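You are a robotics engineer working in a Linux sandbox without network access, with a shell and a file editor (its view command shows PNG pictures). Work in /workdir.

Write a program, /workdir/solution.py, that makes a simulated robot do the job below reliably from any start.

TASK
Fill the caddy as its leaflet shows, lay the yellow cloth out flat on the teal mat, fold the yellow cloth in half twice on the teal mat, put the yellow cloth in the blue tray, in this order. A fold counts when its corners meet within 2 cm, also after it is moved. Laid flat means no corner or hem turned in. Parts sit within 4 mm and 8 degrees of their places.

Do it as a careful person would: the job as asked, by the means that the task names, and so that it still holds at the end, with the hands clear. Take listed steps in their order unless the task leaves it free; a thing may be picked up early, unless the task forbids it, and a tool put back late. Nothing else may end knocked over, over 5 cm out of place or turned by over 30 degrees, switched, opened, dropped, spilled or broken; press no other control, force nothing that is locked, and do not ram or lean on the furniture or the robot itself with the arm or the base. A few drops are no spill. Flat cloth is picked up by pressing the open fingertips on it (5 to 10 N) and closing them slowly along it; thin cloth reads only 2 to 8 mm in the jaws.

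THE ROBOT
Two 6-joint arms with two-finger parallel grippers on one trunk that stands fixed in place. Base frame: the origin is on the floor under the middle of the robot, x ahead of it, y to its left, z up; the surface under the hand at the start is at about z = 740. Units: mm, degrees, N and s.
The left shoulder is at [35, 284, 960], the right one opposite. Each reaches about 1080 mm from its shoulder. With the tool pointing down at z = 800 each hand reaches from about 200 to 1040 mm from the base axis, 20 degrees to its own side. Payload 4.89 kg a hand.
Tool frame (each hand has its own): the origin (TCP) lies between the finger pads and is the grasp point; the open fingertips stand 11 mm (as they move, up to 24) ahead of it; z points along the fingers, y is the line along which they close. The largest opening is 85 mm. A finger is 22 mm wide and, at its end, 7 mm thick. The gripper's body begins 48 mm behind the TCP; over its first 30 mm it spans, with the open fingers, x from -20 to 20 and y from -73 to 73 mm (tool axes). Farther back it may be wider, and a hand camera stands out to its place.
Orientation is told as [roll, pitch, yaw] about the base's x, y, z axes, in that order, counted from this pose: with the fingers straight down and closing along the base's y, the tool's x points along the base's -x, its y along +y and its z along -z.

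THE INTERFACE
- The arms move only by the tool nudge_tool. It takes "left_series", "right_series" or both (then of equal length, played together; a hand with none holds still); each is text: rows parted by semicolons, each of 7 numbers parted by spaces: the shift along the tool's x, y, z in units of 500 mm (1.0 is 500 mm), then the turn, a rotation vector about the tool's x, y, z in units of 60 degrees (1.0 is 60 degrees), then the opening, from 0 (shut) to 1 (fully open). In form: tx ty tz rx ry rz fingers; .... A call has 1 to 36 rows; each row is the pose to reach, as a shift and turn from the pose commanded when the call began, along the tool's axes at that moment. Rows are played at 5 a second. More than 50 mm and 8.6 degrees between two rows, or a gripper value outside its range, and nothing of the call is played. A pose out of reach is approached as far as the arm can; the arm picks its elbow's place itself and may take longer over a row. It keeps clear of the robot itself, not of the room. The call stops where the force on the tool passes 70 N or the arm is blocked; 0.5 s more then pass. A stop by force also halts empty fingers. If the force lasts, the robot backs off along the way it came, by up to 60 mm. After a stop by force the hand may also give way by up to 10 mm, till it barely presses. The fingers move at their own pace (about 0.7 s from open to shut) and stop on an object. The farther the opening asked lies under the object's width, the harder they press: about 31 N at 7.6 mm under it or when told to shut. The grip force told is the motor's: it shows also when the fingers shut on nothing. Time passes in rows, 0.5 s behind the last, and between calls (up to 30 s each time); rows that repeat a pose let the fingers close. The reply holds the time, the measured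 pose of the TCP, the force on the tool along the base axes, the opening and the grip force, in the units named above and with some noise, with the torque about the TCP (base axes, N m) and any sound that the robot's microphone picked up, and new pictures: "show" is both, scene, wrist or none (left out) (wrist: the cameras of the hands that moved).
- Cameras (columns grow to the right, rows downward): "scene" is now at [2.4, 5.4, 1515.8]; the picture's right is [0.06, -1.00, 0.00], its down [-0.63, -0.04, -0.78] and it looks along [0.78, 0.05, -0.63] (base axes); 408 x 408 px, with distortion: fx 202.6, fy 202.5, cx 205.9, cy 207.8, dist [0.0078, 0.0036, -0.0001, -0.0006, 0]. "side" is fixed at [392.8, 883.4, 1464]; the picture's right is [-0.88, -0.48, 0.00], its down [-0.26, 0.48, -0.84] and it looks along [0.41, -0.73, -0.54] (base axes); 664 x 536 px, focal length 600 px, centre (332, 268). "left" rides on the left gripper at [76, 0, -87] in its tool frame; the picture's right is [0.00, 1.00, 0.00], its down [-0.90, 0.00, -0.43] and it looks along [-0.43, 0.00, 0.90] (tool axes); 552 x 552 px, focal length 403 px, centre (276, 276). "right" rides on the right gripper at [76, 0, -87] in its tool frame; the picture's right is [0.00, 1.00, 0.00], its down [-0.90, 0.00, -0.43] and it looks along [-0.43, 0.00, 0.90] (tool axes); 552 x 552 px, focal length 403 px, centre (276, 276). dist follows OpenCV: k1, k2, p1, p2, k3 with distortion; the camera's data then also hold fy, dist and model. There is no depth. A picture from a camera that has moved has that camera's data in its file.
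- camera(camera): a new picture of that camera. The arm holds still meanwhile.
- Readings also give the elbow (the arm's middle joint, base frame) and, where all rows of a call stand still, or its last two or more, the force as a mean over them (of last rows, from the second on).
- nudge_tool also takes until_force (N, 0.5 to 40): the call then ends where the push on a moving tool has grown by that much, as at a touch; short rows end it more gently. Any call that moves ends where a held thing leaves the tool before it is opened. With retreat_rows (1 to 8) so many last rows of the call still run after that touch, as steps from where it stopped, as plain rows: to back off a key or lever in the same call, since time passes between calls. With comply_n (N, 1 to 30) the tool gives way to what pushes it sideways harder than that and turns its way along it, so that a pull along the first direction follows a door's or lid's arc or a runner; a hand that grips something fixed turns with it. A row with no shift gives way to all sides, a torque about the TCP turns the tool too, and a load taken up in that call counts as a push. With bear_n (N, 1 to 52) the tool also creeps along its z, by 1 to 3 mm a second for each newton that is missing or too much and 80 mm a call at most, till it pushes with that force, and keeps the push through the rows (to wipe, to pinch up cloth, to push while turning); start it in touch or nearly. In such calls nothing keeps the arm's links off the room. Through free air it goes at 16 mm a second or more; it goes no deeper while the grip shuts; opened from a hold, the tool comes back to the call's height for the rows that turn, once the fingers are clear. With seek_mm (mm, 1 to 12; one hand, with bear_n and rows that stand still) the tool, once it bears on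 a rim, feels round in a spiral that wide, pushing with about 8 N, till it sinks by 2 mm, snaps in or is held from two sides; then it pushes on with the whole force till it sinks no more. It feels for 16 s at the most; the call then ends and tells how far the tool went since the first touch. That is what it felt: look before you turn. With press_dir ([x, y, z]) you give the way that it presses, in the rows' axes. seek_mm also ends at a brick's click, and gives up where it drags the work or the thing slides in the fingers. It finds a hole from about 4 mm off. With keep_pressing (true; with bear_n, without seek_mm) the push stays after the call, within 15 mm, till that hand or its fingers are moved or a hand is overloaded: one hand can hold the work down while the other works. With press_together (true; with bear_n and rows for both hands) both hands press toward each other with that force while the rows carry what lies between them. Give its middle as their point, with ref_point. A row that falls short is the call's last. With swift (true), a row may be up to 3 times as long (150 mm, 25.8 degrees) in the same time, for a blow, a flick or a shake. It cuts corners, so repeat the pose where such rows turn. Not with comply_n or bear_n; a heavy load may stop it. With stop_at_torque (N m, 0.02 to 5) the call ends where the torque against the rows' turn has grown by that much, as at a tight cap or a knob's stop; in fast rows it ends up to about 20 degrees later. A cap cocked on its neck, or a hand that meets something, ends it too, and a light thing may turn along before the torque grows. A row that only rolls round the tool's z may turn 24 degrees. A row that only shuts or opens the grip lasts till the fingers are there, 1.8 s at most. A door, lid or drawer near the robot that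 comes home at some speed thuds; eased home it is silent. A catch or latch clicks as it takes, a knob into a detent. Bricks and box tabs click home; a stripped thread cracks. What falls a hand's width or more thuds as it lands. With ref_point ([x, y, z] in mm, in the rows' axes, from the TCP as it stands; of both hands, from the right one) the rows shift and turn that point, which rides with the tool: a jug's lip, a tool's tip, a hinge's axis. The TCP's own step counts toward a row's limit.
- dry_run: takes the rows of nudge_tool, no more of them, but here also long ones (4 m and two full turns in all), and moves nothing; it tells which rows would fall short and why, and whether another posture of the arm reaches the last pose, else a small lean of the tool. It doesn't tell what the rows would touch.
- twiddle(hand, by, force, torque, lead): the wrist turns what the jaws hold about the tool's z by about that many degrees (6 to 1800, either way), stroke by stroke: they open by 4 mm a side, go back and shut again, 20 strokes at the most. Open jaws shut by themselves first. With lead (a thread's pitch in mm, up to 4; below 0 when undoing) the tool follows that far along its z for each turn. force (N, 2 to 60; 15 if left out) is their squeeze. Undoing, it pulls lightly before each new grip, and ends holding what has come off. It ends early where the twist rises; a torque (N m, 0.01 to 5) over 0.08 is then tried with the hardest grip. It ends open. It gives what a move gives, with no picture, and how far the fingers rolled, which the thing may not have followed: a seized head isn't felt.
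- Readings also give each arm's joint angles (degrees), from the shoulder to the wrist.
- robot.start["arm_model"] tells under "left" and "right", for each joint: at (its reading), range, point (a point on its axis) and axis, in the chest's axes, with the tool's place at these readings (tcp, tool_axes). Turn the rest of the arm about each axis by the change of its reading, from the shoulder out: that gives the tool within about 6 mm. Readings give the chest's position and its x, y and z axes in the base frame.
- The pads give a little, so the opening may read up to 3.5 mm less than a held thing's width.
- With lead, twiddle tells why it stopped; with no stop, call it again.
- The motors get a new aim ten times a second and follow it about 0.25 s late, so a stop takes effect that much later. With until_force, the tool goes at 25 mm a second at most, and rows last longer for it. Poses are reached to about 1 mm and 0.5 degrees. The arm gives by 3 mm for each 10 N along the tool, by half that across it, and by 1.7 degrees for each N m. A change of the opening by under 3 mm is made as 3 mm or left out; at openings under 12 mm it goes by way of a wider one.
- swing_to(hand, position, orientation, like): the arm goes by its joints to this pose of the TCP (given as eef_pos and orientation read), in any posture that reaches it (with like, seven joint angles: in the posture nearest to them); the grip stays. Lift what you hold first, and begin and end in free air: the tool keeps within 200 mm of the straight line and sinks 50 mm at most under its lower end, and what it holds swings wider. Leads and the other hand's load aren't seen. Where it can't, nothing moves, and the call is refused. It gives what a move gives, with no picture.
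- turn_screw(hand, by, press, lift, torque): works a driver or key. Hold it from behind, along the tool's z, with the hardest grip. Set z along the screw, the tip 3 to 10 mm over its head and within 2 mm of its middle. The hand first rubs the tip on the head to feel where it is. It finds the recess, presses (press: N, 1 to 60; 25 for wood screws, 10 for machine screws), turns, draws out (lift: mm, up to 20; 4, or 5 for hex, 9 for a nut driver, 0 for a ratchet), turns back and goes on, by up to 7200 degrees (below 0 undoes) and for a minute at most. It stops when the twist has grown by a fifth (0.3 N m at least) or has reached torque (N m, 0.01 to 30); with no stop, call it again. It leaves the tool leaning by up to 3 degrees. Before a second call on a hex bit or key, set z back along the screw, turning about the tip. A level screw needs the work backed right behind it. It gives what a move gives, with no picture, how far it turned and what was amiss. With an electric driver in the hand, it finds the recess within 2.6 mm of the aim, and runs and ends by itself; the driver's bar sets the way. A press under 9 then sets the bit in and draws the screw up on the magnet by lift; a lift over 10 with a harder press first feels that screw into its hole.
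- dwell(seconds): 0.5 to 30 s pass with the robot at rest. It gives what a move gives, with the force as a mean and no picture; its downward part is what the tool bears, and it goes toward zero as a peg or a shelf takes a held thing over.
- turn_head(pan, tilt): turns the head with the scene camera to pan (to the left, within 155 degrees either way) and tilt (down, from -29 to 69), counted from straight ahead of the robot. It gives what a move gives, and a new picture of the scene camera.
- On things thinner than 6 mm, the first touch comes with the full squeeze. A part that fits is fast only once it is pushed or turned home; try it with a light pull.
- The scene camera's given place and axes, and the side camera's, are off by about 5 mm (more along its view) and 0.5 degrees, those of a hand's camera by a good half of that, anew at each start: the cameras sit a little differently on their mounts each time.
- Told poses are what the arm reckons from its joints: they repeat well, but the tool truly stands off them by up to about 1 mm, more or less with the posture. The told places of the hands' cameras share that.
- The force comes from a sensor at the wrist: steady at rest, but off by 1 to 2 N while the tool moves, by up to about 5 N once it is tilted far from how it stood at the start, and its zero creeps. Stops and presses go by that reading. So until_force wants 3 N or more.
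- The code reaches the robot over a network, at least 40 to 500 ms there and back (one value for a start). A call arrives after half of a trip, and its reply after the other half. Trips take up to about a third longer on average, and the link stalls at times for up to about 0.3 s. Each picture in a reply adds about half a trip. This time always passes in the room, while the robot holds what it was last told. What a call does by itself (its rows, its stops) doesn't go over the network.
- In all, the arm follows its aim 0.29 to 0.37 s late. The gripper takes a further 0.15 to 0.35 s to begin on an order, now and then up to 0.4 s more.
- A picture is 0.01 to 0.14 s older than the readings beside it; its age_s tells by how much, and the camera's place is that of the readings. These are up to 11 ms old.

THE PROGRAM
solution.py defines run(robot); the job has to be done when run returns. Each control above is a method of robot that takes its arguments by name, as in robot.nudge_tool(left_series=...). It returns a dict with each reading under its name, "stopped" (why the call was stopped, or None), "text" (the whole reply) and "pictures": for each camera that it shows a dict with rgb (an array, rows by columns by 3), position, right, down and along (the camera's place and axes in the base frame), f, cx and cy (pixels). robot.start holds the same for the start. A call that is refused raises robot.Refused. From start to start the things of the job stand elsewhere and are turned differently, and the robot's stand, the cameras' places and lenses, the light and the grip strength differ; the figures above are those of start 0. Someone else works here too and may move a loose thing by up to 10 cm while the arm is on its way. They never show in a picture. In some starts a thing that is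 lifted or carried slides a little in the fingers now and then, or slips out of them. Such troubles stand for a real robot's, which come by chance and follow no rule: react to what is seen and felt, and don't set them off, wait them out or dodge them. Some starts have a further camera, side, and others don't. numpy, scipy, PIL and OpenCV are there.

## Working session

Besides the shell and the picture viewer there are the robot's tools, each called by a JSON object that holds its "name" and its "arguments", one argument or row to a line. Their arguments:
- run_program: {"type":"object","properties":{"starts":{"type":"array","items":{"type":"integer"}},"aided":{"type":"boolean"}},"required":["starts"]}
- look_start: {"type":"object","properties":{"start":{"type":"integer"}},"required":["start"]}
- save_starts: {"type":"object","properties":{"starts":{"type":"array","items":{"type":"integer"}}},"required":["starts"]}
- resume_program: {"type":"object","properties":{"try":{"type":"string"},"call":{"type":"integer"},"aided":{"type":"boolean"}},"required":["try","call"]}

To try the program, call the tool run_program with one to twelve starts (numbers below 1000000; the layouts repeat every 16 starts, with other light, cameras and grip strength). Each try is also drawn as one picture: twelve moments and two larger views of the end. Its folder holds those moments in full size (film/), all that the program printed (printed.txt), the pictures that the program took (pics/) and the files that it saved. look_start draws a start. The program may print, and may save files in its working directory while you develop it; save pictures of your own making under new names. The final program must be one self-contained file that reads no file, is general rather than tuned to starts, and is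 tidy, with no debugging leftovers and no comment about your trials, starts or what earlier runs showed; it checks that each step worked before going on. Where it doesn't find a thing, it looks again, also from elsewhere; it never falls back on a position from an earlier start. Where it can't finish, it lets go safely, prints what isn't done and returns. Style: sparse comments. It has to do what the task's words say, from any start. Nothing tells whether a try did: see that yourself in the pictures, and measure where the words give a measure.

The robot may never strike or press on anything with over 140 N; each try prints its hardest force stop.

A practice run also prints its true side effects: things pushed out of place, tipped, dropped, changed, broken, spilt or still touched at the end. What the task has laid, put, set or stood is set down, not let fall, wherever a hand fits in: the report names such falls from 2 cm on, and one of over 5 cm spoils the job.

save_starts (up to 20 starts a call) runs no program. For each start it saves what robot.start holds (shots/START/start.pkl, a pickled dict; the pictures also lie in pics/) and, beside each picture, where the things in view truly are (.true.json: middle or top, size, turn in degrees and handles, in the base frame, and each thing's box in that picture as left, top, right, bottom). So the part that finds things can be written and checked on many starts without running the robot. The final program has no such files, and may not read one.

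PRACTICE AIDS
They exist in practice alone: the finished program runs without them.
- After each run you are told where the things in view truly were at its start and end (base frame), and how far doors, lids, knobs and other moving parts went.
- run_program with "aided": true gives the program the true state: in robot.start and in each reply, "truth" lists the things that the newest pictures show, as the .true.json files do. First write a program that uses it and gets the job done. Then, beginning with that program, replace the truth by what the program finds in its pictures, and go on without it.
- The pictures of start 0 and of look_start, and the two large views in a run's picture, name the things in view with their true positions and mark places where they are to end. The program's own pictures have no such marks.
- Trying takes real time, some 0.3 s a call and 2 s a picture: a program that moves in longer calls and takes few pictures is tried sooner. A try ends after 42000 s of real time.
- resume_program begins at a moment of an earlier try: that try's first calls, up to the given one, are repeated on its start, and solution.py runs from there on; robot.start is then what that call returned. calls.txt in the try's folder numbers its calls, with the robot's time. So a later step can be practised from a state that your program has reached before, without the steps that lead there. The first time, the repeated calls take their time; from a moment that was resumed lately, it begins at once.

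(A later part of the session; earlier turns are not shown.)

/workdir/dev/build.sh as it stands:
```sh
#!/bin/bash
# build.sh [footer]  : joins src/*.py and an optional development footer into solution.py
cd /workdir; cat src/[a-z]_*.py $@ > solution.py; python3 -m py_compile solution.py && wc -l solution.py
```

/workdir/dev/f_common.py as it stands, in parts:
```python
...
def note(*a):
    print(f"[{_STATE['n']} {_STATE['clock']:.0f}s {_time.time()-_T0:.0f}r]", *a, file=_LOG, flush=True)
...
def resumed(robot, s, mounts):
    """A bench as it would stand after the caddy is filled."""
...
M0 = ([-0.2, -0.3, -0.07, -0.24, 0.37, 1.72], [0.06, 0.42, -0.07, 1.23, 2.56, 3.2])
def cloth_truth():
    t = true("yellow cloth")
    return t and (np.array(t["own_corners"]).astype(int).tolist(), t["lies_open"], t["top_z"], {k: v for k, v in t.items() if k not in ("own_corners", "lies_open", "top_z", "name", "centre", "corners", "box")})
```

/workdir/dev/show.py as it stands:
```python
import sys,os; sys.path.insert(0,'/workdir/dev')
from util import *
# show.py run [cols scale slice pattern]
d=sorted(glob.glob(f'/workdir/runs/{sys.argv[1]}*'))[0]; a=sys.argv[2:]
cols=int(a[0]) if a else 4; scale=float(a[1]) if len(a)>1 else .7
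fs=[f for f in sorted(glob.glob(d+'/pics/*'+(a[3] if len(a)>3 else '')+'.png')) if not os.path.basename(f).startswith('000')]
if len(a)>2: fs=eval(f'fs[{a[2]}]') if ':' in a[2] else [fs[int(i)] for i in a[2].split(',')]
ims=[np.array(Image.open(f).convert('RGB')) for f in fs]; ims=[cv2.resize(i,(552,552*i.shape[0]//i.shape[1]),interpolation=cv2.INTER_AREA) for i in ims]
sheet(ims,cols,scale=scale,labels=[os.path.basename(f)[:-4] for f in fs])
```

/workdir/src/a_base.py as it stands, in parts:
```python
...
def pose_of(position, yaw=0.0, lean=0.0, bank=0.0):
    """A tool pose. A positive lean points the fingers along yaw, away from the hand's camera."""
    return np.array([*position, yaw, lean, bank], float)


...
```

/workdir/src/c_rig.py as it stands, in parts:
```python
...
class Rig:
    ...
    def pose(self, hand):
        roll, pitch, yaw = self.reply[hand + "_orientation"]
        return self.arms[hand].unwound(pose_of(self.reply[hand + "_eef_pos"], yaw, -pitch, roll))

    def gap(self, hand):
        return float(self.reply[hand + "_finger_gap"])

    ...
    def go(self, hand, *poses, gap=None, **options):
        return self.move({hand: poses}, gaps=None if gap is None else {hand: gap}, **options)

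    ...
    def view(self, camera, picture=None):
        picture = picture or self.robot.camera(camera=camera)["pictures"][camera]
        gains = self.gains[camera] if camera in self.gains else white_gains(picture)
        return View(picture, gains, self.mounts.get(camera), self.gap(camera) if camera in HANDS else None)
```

{"name": "resume_program", "arguments": {
  "try": "runs/005_start0",
  "call": 124,
  "aided": true
}}

```text
start 0: the program ran to its end; ended at 370 s after 19 calls; force stops 0; side effects: pour cloth is still touched; picture: runs/006_start0/film.png
truly, at the start (base frame, mm): pouring caddy middle [871.0, 415.0, 762.0], turned 125.0 degrees; three-well mould middle [823.0, -18.0, 750.0], turned 68.0 degrees; pink silicone cup middle [654.0, -118.0, 773.0], turned -98.0 degrees; pink mica pot middle [838.0, 134.0, 762.0], turned 105.0 degrees; pink stirring rod middle [633.0, 283.0, 800.0], turned 4.0 degrees; white silicone cup middle [962.0, 85.0, 773.0], turned 92.0 degrees; white mica pot middle [765.0, 91.0, 762.0], turned -23.0 degrees; white stirring rod middle [629.0, 339.0, 800.0], turned 4.0 degrees; yellow cloth middle [979.0, -329.0, 760.0], its own corners [[910.0, -360.0, 743.0], [994.0, -433.0, 750.0], [1000.0, -312.0, 784.0], [946.0, -191.0, 741.0]], 27% lying open; teal mat top [820.0, 0.0, 742.0], turned -90.0 degrees; pour tray top [730.0, -335.0, 744.0], turned -90.0 degrees; rod block middle [631.0, 311.0, 757.0], turned -86.0 degrees; blue tray middle [730.0, -335.0, 751.0], turned -90.0 degrees
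truly, at the end (base frame, mm): pouring caddy middle [872.0, 413.0, 762.0], turned 125.0 degrees; three-well mould middle [909.0, 440.0, 760.0], turned 125.0 degrees; pink silicone cup middle [882.0, 325.0, 783.0], turned -74.0 degrees; pink mica pot middle [959.0, 369.0, 772.0], turned 103.0 degrees; pink stirring rod middle [844.0, 365.0, 807.0], turned 56.0 degrees; white silicone cup middle [792.0, 454.0, 783.0], turned 78.0 degrees; white mica pot middle [862.0, 511.0, 772.0], turned -18.0 degrees; white stirring rod middle [818.0, 404.0, 807.0], turned 18.0 degrees; yellow cloth middle [776.0, 6.0, 1021.0], its own corners [[707.0, 36.0, 956.0], [780.0, 30.0, 833.0], [776.0, -27.0, 971.0], [773.0, 7.0, 1193.0]], 13% lying open; teal mat top [820.0, 0.0, 742.0], turned -90.0 degrees; pour tray top [730.0, -335.0, 744.0], turned -90.0 degrees; rod block middle [631.0, 311.0, 757.0], turned -86.0 degrees
```

```bash
cd /workdir; cut -c1-250 runs/006_start0/log.txt; python3 dev/show.py 006 4 .8
```

```text
[0 0s 370r] dict_keys(['stopped', 'text', 'clock', 'left_eef_pos', 'left_orientation', 'left_wrist_force', 'left_ft_torque', 'left_finger_gap', 'left_gripper_force', 'left_joint angles', 'left_elbow', 'right_eef_pos', 'right_orientation', 'right_wris
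[2 343s 373r] ([[910, -360, 743], [994, -433, 750], [1000, -312, 784], [946, -191, 741]], 0.27, 799.0, {})
[5 348s 381r] touch stopped in row 7 (right hand): [-0.14  0.04  1.04] [ 0.  -0.3  2.1]
[7 354s 400r] pinch None [ 0.66 -0.36  2.44] [-0.3  0.1  7. ] 2.0
[10 356s 407r] 2.0
[13 359s 416r] 2.0 ([[910, -364, 741], [1029, -407, 749], [1016, -372, 761], [936, -212, 886]], 0.25, 909.0, {})
[17 365s 437r] 2.0 [-1.   0.   0.5] ([[706, 40, 957], [786, 27, 833], [772, -21, 971], [772, 8, 1193]], 0.13, 1217.0, {})
[19 370s 453r] ([[706, 36, 956], [780, 30, 833], [776, -27, 971], [773, 7, 1193]], 0.13, 1217.0, {})
```

View /workdir/out/m.png

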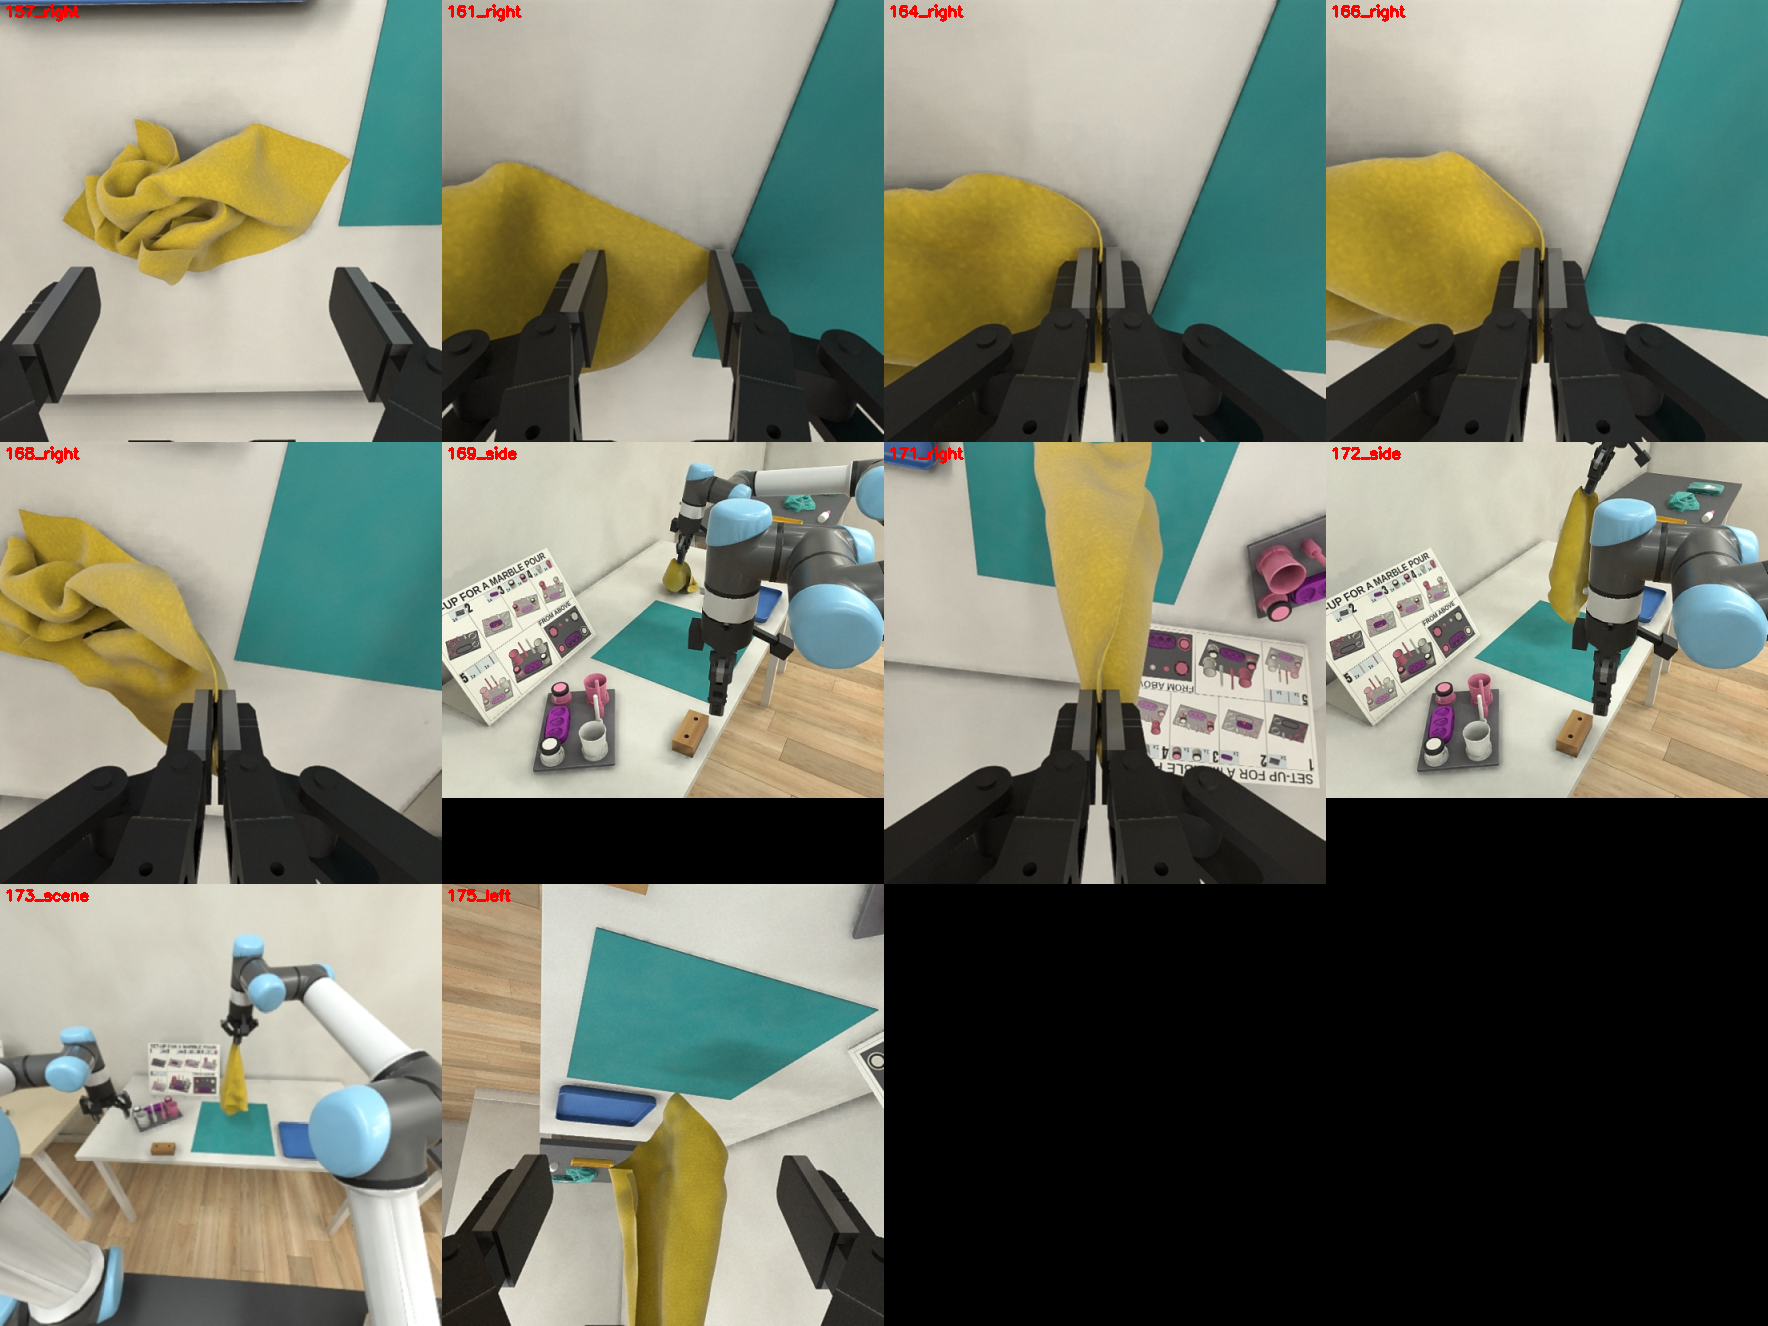

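```bash
cd /workdir; tail -3 runs/006_start0/calls.txt; cat > dev/f_x.py <<'E'
def run(robot):
  try:
    bench = resumed(robot, 0, M0); rig = bench.rig; rig.gaps["right"] = 0
    eye = pose_of((690,130,1060), -40, -5)
    rig.go("left", pose_of((600,330,1060), -40, 0))
    for a, b, yaw, lean in (((800,170),(800,-200),10,0), ((780,170),(780,-200),100,0), ((940,0),(640,-150),10,20), ((700,100),(900,-200),10,10)):
        rig.go("right", pose_of((780,-60,1150), 10, 20), step=25)
        rig.go("right", pose_of((*a,1125), yaw, 35 if yaw < 50 else 0, 0 if yaw < 50 else -35), step=20, settle=3)
        note(rig.pose("right"))
        rig.go("right", pose_of((*b,790), yaw, lean), step=20, settle=3)
        rig.go("left", eye); rig.view("left"); note(rig.gap("right"), cloth_truth())
        rig.go("left", pose_of((600,330,1060), -40, 0))
  except Exception:
        note(_tb.format_exc()); print(_tb.format_exc()[-600:])
E
dev/build.sh dev/f_common.py dev/f_x.py
```

```text
141 365.4 s camera
142 370.1 s nudge_tool
143 370.2 s camera
996 solution.py
```

{"name": "resume_program", "arguments": {
  "try": "runs/006_start0",
  "call": 143,
  "aided": true
}}

```text
start 0: the program ran to its end; ended at 450 s after 25 calls; force stops 0; side effects: pour cloth is still touched; picture: runs/007_start0/film.png
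truly, at the start (base frame, mm): pouring caddy middle [871.0, 415.0, 762.0], turned 125.0 degrees; three-well mould middle [823.0, -18.0, 750.0], turned 68.0 degrees; pink silicone cup middle [654.0, -118.0, 773.0], turned -98.0 degrees; pink mica pot middle [838.0, 134.0, 762.0], turned 105.0 degrees; pink stirring rod middle [633.0, 283.0, 800.0], turned 4.0 degrees; white silicone cup middle [962.0, 85.0, 773.0], turned 92.0 degrees; white mica pot middle [765.0, 91.0, 762.0], turned -23.0 degrees; white stirring rod middle [629.0, 339.0, 800.0], turned 4.0 degrees; yellow cloth middle [979.0, -329.0, 760.0], its own corners [[910.0, -360.0, 743.0], [994.0, -433.0, 750.0], [1000.0, -312.0, 784.0], [946.0, -191.0, 741.0]], 27% lying open; teal mat top [820.0, 0.0, 742.0], turned -90.0 degrees; pour tray top [730.0, -335.0, 744.0], turned -90.0 degrees; rod block middle [631.0, 311.0, 757.0], turned -86.0 degrees; blue tray middle [730.0, -335.0, 751.0], turned -90.0 degrees
truly, at the end (base frame, mm): pouring caddy middle [872.0, 413.0, 762.0], turned 125.0 degrees; three-well mould middle [909.0, 440.0, 760.0], turned 125.0 degrees; pink silicone cup middle [882.0, 325.0, 783.0], turned -74.0 degrees; pink mica pot middle [959.0, 369.0, 772.0], turned 103.0 degrees; pink stirring rod middle [844.0, 365.0, 807.0], turned 56.0 degrees; white silicone cup middle [792.0, 454.0, 783.0], turned 78.0 degrees; white mica pot middle [862.0, 511.0, 772.0], turned -18.0 degrees; white stirring rod middle [818.0, 404.0, 807.0], turned 18.0 degrees; yellow cloth middle [846.0, -55.0, 752.0], its own corners [[701.0, -38.0, 743.0], [796.0, 58.0, 743.0], [794.0, -11.0, 748.0], [904.0, -189.0, 762.0]], 45% lying open; teal mat top [820.0, 0.0, 742.0], turned -90.0 degrees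; pour tray top [730.0, -335.0, 744.0], turned -90.0 degrees; blue tray middle [730.0, -335.0, 751.0], turned -90.0 degrees; rod block middle [631.0, 311.0, 757.0], turned -86.0 degrees
```

```bash
cd /workdir && ls && wc -l src/* dev/* && cut -c1-250 runs/007_start0/log.txt; python3 dev/show.py 007 4 .8; nproc
```

```text
__pycache__
dev
out
pics
runs
shots
solution.py
src
start0
  112 src/a_base.py
  272 src/b_view.py
  115 src/c_rig.py
  188 src/d_bench.py
  248 src/e_caddy.py
    3 dev/build.sh
   47 dev/f_common.py
   35 dev/f_data.py
    9 dev/f_fill.py
   14 dev/f_x.py
   38 dev/meas.py
   14 dev/meas2.py
   34 dev/meas3.py
   17 dev/reach.py
    9 dev/show.py
   23 dev/t_det.py
   10 dev/tab.py
   29 dev/util.py
 1217 total
[3 379s 121r] [ 799.2  170.3 1125.3   10.    35.     0.5]
[6 388s 150r] 2.0 ([[727, 29, 743], [798, 112, 743], [801, 17, 743], [802, -194, 761]], 0.45, 784.0, {})
[9 401s 188r] [ 780.1  170.5 1125.9   99.8    0.3  -35.1]
[12 410s 219r] 2.0 ([[719, -35, 743], [899, 68, 743], [704, 54, 743], [775, -200, 759]], 0.49, 780.0, {})
[15 420s 246r] [ 939.7   -0.  1124.8   10.1   35.     0.1]
[18 429s 274r] 2.0 ([[715, -81, 743], [921, 51, 749], [832, -31, 747], [652, -140, 762]], 0.41, 786.0, {})
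[21 439s 301r] [ 700.4   99.2 1123.4   10.4   35.3   -0.6]
[24 448s 332r] 2.0 ([[701, -37, 743], [796, 58, 743], [794, -11, 748], [904, -189, 763]], 0.45, 781.0, {})
2
```

```bash
cd /workdir && cat src/a_base.py src/b_view.py
```

```text
"""Fills the pouring caddy, then spreads the yellow cloth, folds it twice and lays it in the tray."""
import functools
import itertools

import cv2
import numpy as np
from scipy import ndimage
from scipy.optimize import least_squares
from scipy.spatial.transform import Rotation

UP = np.array([0.0, 0.0, 1.0])
TOOL_DOWN = np.diag([-1.0, 1.0, -1.0])
HANDS = ("left", "right")


class Trouble(Exception):
    """A step that cannot be finished."""


# ---------------------------------------------------------------- geometry

def norm(v):
    return float(np.linalg.norm(v))


def unit(v):
    return np.asarray(v, float) / max(norm(v), 1e-9)


def wrap(angle, period=360.0):
    return (angle + period / 2) % period - period / 2


def heading(v):
    return float(np.degrees(np.arctan2(v[1], v[0])))


def toward(angle):
    return np.array([np.cos(np.radians(angle)), np.sin(np.radians(angle))])


def at(xy, z):
    return np.array([xy[0], xy[1], z], float)


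def turn(axis, angle):
    return Rotation.from_rotvec(unit(axis) * np.radians(angle)).as_matrix()


def spin(angle):
    c, s = toward(angle)
    return np.array([[c, -s, 0.0], [s, c, 0.0], [0.0, 0.0, 1.0]])


def pose_of(position, yaw=0.0, lean=0.0, bank=0.0):
    """A tool pose. A positive lean points the fingers along yaw, away from the hand's camera."""
    return np.array([*position, yaw, lean, bank], float)


def axes_of(pose):
    return Rotation.from_euler("xyz", [pose[5], -pose[4], pose[3]], degrees=True).as_matrix() @ TOOL_DOWN


def shifted(pose, shift):
    return np.r_[pose[:3] + np.asarray(shift, float), pose[3:]]


def at_height(pose, z):
    return np.r_[pose[:2], z, pose[3:]]


def stand(xy, z, yaw=0.0):
    """Where a thing is: the middle of its foot, its yaw, and its tilt about the base's x and y."""
    return np.array([xy[0], xy[1], z, yaw, 0.0, 0.0], float)


def placed(points, where):
    axes = Rotation.from_rotvec([where[4], where[5], 0.0], degrees=True).as_matrix() @ spin(where[3])
    return np.asarray(points, float) @ axes.T + where[:3]


def own_axes(points, where):
    return (np.asarray(points, float)[..., :2] - where[:2]) @ spin(where[3])[:2, :2]


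def circle(radius, z, n=36, centre=(0.0, 0.0)):
    a = np.arange(n) * 2 * np.pi / n
    return np.c_[centre[0] + radius * np.cos(a), centre[1] + radius * np.sin(a), np.full(n, float(z))]


def oblong(length, width, z, n=48, power=4.0, centre=(0.0, 0.0)):
    a = (np.arange(n) + 0.5) * 2 * np.pi / n
    c, s = np.cos(a) * length ** 0.7, np.sin(a) * width ** 0.7
    k = (np.abs(2 * c / length) ** power + np.abs(2 * s / width) ** power) ** (-1 / power)
    return np.c_[centre[0] + c * k, centre[1] + s * k, np.full(n, float(z))]


def rectangle(length, width, z, n=1, margin=0.0):
    corners = np.array([[1, 1], [-1, 1], [-1, -1], [1, -1], [1, 1]]) * [length / 2, width / 2]
    shares = np.linspace(margin, 1 - margin, n, endpoint=margin > 0)[:, None]
    xy = np.vstack([a + shares * (b - a) for a, b in zip(corners, corners[1:])])
    return np.c_[xy, np.full(len(xy), float(z))]


def disc(inner, outer, z):
    return np.vstack([circle(r, z, int(2 * r) + 4) for r in np.linspace(inner, outer, int((outer - inner) / 3) + 2)])


def sheet_of(length, width, z, n=14):
    x, y = np.meshgrid(np.linspace(-0.5, 0.5, n) * length, np.linspace(-0.5, 0.5, n) * width)
    return np.c_[x.ravel(), y.ravel(), np.full(n * n, float(z))]


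# ---------------------------------------------------------------- the gripper's shape

WIDE = 85.0
CAMERA = np.array([76.0, 0.0, -87.0])
CAMERA_TILT = 25.5
CAMERA_AXES = turn([0, 1, 0], -CAMERA_TILT) @ spin(90.0)


def tip_ahead(gap):
    """How far the fingertips stand ahead of the TCP."""
    return 24.4 - 57 * (1 - np.sqrt(1 - ((gap / 2 - 5) / 58.5) ** 2))


def gripper_blocks(gap):
    """Corner points, in tool axes, of the convex pieces of the fingers and the body."""
    tip, face = tip_ahead(gap), gap / 2
    pad = [(11, face, tip), (11, face + 7, tip), (11, face, tip - 38), (11, face + 14, tip - 38)]
    link = [(14, face - 1, tip - 39), (14, face + 16, tip - 30), (19, face + 27, tip - 56),
            (19, 0.45 * face + 54, -80), (19, 5, -90)]
    body = [(20, -2, -50), (20, 30, -50), (34, -2, -84), (20, 36, -84)]
    return [np.array([(x * sx, y * sy, z) for x, y, z in piece for sx in (-1, 1)], float)
            for piece in (pad, link, body) for sy in (-1, 1)]


# ---------------------------------------------------------------- pictures

HUES = {"teal": (178, 18, 0.35), "blue": (215, 16, 0.4), "purple": (296, 22, 0.4),
        "pink": (344, 18, 0.22), "wood": (31, 13, 0.38), "yellow": (50, 13, 0.45)}


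def ramp(value, low, high):
    return np.clip((value - low) / (high - low), 0.0, 1.0)


def white_gains(picture):
    """Gains that turn the table top a neutral light grey."""
    pixels = np.asarray(picture["rgb"], float).reshape(-1, 3)
    plain = pixels[(np.ptp(pixels, axis=1) < 0.2 * pixels.max(1)) & (pixels.max(1) > 125)]
    return 200.0 / np.median(plain, 0) if len(plain) > 500 else np.ones(3)


class View:
    """A picture with its camera. mount corrects the told place: a turn in degrees, then a shift."""

    def __init__(self, picture, gains=(1, 1, 1), mount=None, gap=None):
        self.rgb = np.asarray(picture["rgb"], np.float32) * np.asarray(gains, np.float32)
        u, _, v = np.linalg.svd(np.column_stack([picture[k] for k in ("right", "down", "along")]))
        self.told_axes, self.told_place = u @ v, np.array(picture["position"], float)
        self.focal = np.array([picture["f"], picture.get("fy", picture["f"])])
        self.centre = np.array([picture["cx"], picture["cy"]]) - 0.5
        self.remount(np.zeros(6) if mount is None else mount)
        self.smooth = cv2.GaussianBlur(self.rgb, (0, 0), 0.8)
        self.clear = np.ones(self.rgb.shape[:2], np.float32)
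        self.maps = {}
        if gap is not None:
            for block in gripper_blocks(gap):
                pixels = self.project((block - CAMERA) @ CAMERA_AXES @ self.told_axes.T + self.told_place)
                cv2.fillConvexPoly(self.clear, cv2.convexHull(pixels.astype(np.int32)), 0)
            self.clear = cv2.erode(self.clear, np.ones((25, 25) if mount is None else (9, 9)))

    def remount(self, mount):
        self.place = self.told_place + self.told_axes @ mount[3:]
        self.axes = self.told_axes @ Rotation.from_rotvec(mount[:3], degrees=True).as_matrix()

    def project(self, points):
        local = (np.asarray(points, float) - self.place) @ self.axes
        return local[..., :2] / np.maximum(local[..., 2:], 1.0) * self.focal + self.centre

    def rays(self, pixels):
        flat = (np.asarray(pixels, float) - self.centre) / self.focal
        return np.concatenate([flat, np.ones_like(flat[..., :1])], -1) @ self.axes.T

    def on_plane(self, pixels, z):
        rays = self.rays(pixels)
        return self.place + rays * (z - self.place[2]) / np.minimum(rays[..., 2:], -1e-3)

    def sample(self, image, pixels):
        grid = np.clip(np.asarray(pixels, np.float32), -1e4, 1e4)
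        if grid.ndim == 2:
            return self.sample(image, grid[None])[0]
        return cv2.remap(image, grid, None, cv2.INTER_LINEAR)

    def colour(self, name):
        """How much each pixel is of this colour, from 0 to 1."""
        if not self.maps:
            hue, saturation, value = cv2.split(cv2.cvtColor(self.smooth / 255, cv2.COLOR_RGB2HSV))
            for key, (middle, width, least) in HUES.items():
                self.maps[key] = (ramp(np.abs(wrap(hue - middle)), width + 4, width - 4)
                                  * ramp(saturation, least - 0.06, least + 0.06) * ramp(value, 0.1, 0.18))
            plain = ramp(saturation, 0.26, 0.18)
            self.maps["white"] = plain * ramp(value, 0.52, 0.64)
            self.maps["pale"] = ramp(saturation, 0.34, 0.22) * ramp(value, 0.2, 0.3)
            self.maps["grey"] = plain * ramp(value, 0.6, 0.5)
            self.maps["shade"] = self.maps["pale"] * ramp(value, 0.72, 0.55)
            self.maps["black"] = ramp(value, 0.36, 0.27) * ramp(saturation, 0.6, 0.4)
            slope = np.hypot(*np.gradient(cv2.GaussianBlur(self.smooth[..., :2].mean(2), (0, 0), 0.8)))
            self.maps["edge"] = ramp(cv2.dilate(slope, np.ones((3, 3))), 1.5, 6.0)
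        return self.maps[name]

    def shows(self, name, points):
        """The mean of a colour over those of the points that are in sight, and their share."""
        pixels = self.project(points)
        seen = self.sample(self.clear, pixels) > 0.9
        return float(self.sample(self.colour(name), pixels)[seen].mean()) if seen.any() else 0.0, seen.mean()


# ---------------------------------------------------------------- fitting known shapes

X, Y, Z, YAW, TILT_X, TILT_Y = np.eye(6)


def outline(points, change, foot=None):
    """An edge, anticlockwise from above, with the colour change to its outer side and the foot of its wall."""
    along = np.roll(points, -1, 0) - np.roll(points, 1, 0)
    along /= np.linalg.norm(along, axis=1, keepdims=True)
    return np.hstack([points, points if foot is None else foot, along, np.tile(unit(change), (len(points), 1))])


class Shape:
    """A thing's looks: patches (colour, weight, points at one height) to find it by, outlines to measure it by."""

    def __init__(self, patches, outlines, period=None, cell=2.0):
        self.patches, self.cell = patches, cell
        self.top, self.foot, self.along, self.change = np.hsplit(np.vstack(outlines), 4)
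        self.yaws = np.arange(0.0, period, 5.0) if period else [0.0]
        self.free = [X, Y, YAW] if period else [X, Y]

    def candidates(self, views, centre, span, allowed=None, count=3):
        """The places where the patches match best, each with a score of up to 1."""
        cell = self.cell
        margin = int(max(np.linalg.norm(p[:, :2], axis=1).max() for _, _, p in self.patches) / cell) + 2
        steps = np.arange(-int(span / cell) - margin, int(span / cell) + margin + 1) * cell
        ground = np.stack(np.meshgrid(centre[0] + steps, centre[1] + steps), -1)
        layers = []
        for name, weight, points in self.patches:
            places = np.dstack([ground, np.full(ground.shape[:2], centre[2] + points[0, 2])])
            pixels = [view.project(places) for view in views]
            total = sum(v.sample(v.colour(name) * v.clear, p) for v, p in zip(views, pixels))
            seen = sum(v.sample(v.clear, p) for v, p in zip(views, pixels))
            layers.append((weight * (total + 0.003) / (seen + 0.01)).astype(np.float32))
        ground = ground[margin:-margin, margin:-margin]
        best, best_yaw = np.full(ground.shape[:2], -9.0), np.zeros(ground.shape[:2])
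        for yaw in self.yaws:
            score = 0.0
            for layer, (_, _, points) in zip(layers, self.patches):
                kernel = np.zeros((2 * margin + 1,) * 2, np.float32)
                spots = np.rint((points @ spin(yaw).T)[:, :2] / cell).astype(int) + margin
                np.add.at(kernel, (spots[:, 1], spots[:, 0]), 1 / len(spots))
                score = score + cv2.matchTemplate(layer, kernel, cv2.TM_CCORR)
            best_yaw[score > best] = yaw
            best = np.maximum(best, score)
        if allowed is not None:
            best[~allowed(ground)] = -9.0
        for _ in range(count):
            k = np.unravel_index(np.argmax(best), best.shape)
            yield stand(ground[k], centre[2], best_yaw[k]), best[k] / sum(w for _, w, _ in self.patches if w > 0)
            best[np.linalg.norm(ground - ground[k], axis=2) < 6 * cell] = -9.0

    def measure(self, view, where, reach):
        """Finds each outline point's edge in the picture, at most reach pixels from where it is expected."""
        top = view.project(placed(self.top, where))
        along = view.project(placed(self.top + self.along, where)) - top
        normals = along[:, ::-1] * [-1, 1] / np.maximum(np.linalg.norm(along, axis=1, keepdims=True), 1e-6)
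        wall_seen = ((view.project(placed(self.foot, where)) - top) * normals).sum(1) > 0
        points = np.where(wall_seen[:, None], self.foot, self.top)
        pixels = view.project(placed(points, where))
        steps = np.arange(-reach - 1, reach + 1.1, 0.5)
        lines = pixels[:, None] + steps[:, None] * normals[:, None]
        colours = view.sample(view.smooth, lines)
        rise = colours[:, 2:] - colours[:, :-2]
        slope = np.where(self.change.any(1)[:, None], np.einsum("nkc,nc->nk", rise, self.change),
                         np.linalg.norm(rise, axis=2))
        peaks = (slope[:, 1:-1] >= slope[:, :-2]) & (slope[:, 1:-1] > slope[:, 2:])
        k = np.argmax(slope[:, 1:-1] * peaks * (1 - 0.5 * (steps[2:-2] / reach) ** 2), 1) + 1
        n = np.arange(len(k))
        before, peak, after = slope[n, k - 1], slope[n, k], slope[n, k + 1]
        offset = steps[k + 1] + 0.25 * np.clip((before - after) / np.minimum(before - 2 * peak + after, -1e-6), -1, 1)
        seen = view.sample(view.clear, lines).min(1) > 0.9
        weights = seen * peaks[n, k - 1] * ramp(peak, 3.0, 25.0)
        return points, pixels + offset[:, None] * normals, normals, weights, seen, offset

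    @staticmethod
    def errors(view, where, measured):
        points, spots, normals, weights = measured[:4]
        return ((view.project(placed(points, where)) - spots) * normals).sum(1) * np.sqrt(weights)

    def support(self, view, where):
        """The share of the outline in sight that lies on a clear edge, and the share that is in sight."""
        weights, seen, offset = self.measure(view, where, 3)[3:]
        return float(((np.abs(offset) < 1.5) & (weights > 0.1)).sum() / max(seen.sum(), 1)), float(seen.mean())

    def fit(self, views, where, free=None, reaches=(9, 5, 3, 2)):
        free = np.array(self.free if free is None else free)
        for reach in reaches:
            measured = [self.measure(view, where, reach) for view in views]

            def errors(step):
                return np.concatenate([self.errors(v, where + step @ free, m) for v, m in zip(views, measured)]
                                      + [0.05 * step])

            where = where + least_squares(errors, np.zeros(len(free)), loss="cauchy", f_scale=reach / 4).x @ free
        return where

    def calibrate(self, views, where, height_doubt):
        """How a hand's camera sits on its mount, from several views of this thing; also where the thing is."""
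        doubt = np.array([0.4, 0.4, 0.4, 3.0, 3.0, 3.0, height_doubt])
        measured = [self.measure(v, self.fit([v], where, [X, Y, Z, YAW], (14, 9, 5, 3)), 3) for v in views]

        def errors(x):
            for view in views:
                view.remount(x[:6])
            own = [self.errors(view, stand(x[6:8], x[8], x[9]), m) for view, m in zip(views, measured)]
            return np.concatenate(own + [2.0 * np.r_[x[:6], x[8] - where[2]] / doubt])

        x = least_squares(errors, np.r_[np.zeros(6), where[:4]], loss="soft_l1", f_scale=1.5).x
        errors(x)
        return x[:6], stand(x[6:8], x[8], x[9])


# ---------------------------------------------------------------- the things of the job

DARKER, LIGHTER, ANY = (-1, -1, -1), (1, 1, 1), (0, 0, 0)
MAT_SIDE, MAT_HEIGHT, TRAY_SIDE, TRAY_FLOOR, TRAY_RIM, CADDY_FLOOR = 380.0, 2.0, 220.0, 4.0, 22.0, 12.0
SIDES = {"pink": -1, "white": 1}
RINGS = {"pot": (86.0, -47.0, 20.5, 24.9, 21.0), "cup": (78.0, 42.0, 23.3, 27.7, 24.0), "rod": (24.0, 50.0, 4.9, 9.3, 44.0)}
MOULD_SEAT = (0.0, -47.0)


def ring_points(colour):
    return np.vstack([circle((inner + outer) / 2, 22, 30, (SIDES[colour] * x, y))
                      for x, y, inner, outer, _ in (RINGS["pot"], RINGS["cup"])])


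def well(x):
    a = np.arange(30) * 2 * np.pi / 30
    return np.c_[x + 13.0 * np.cos(a) * (1 + 0.19 * np.sin(a)), 16.0 * np.sin(a) - 0.5, np.full(30, 16.0)]


def pot_shape(colour):
    return Shape([(colour, 1.0, disc(0, 13, 41)), ("black", 1.0, disc(17, 19, 41)), ("black", -1.0, disc(0, 13, 41))],
                 [outline(circle(15.1, 41, 48), DARKER)])


def cup_shape(colour):
    inside = [("pink", 2.0, disc(0, 25, 62)), ("pink", -0.5, disc(32, 35, 62))] if colour == "pink" else [
        ("pale", 1.0, disc(0, 25, 62)), ("shade", 0.5, disc(0, 22, 62)), ("black", -1.0, disc(10, 25, 62)),
        ("shade", -0.3, disc(32, 35, 62))]
    return Shape(inside + [("edge", 1.0, circle(27, 62, 60)), ("edge", -0.4, circle(20, 62, 40))],
                 [outline(circle(27.8, 62, 64), ANY, circle(22.0, 0.5, 64)),
                  outline(circle(26.2, 62, 64), LIGHTER)])


MAT = Shape([("teal", 1.0, sheet_of(360, 360, 0)), ("teal", 1.0, rectangle(366, 366, 0, 30)),
             ("teal", -1.0, rectangle(396, 396, 0, 30))],
            [outline(rectangle(MAT_SIDE, MAT_SIDE, MAT_HEIGHT, 40, 0.02), (1, 0.3, 0.3))], period=90, cell=5.0)
TRAY = Shape([("blue", 1.0, sheet_of(200, 200, TRAY_RIM)), ("blue", 1.0, rectangle(208, 208, TRAY_RIM, 20)),
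              ("blue", -1.0, rectangle(244, 244, TRAY_RIM, 20))],
             [outline(rectangle(TRAY_SIDE, TRAY_SIDE, TRAY_RIM - 1, 20, 0.1), (1, 0.3, -0.8),
                      rectangle(TRAY_SIDE - 2, TRAY_SIDE - 2, 1, 20, 0.1))], period=90, cell=4.0)
CADDY = Shape([("grey", 1.0, rectangle(218, 158, CADDY_FLOOR, 20)), ("grey", 1.0, sheet_of(200, 20, CADDY_FLOOR)),
               ("grey", -1.0, rectangle(250, 190, CADDY_FLOOR, 20)), ("pink", 1.0, ring_points("pink")),
               ("white", 0.5, ring_points("white")), ("purple", 1.0, oblong(109, 53, 14, centre=MOULD_SEAT))],
              [outline(circle(r, z, 36 if r > 10 else 16, (side * x, y)), change) for side in (-1, 1)
               for x, y, inner, outer, z in RINGS.values() for r, change in ((inner, LIGHTER), (outer, DARKER))],
              period=360, cell=2.5)
BLOCK = Shape([("wood", 1.0, sheet_of(92, 42, 35)), ("wood", -0.7, rectangle(116, 66, 35, 14))],
              [outline(rectangle(100, 50, 35, 20, 0.06), (0, 0.5, 1), rectangle(100, 50, 0, 20, 0.06))], period=180)
MOULD = Shape([("purple", 1.0, sheet_of(90, 36, 16)), ("purple", -0.7, oblong(116, 61, 16))],
              [outline(oblong(100.5, 45.2, 16, 72), (-1, 1, -0.2), oblong(102, 47, 1, 72))], period=180)
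WELLS = Shape([], [outline(well(x), (1, 0, 1)) for x in (-31, 0, 31)])
```

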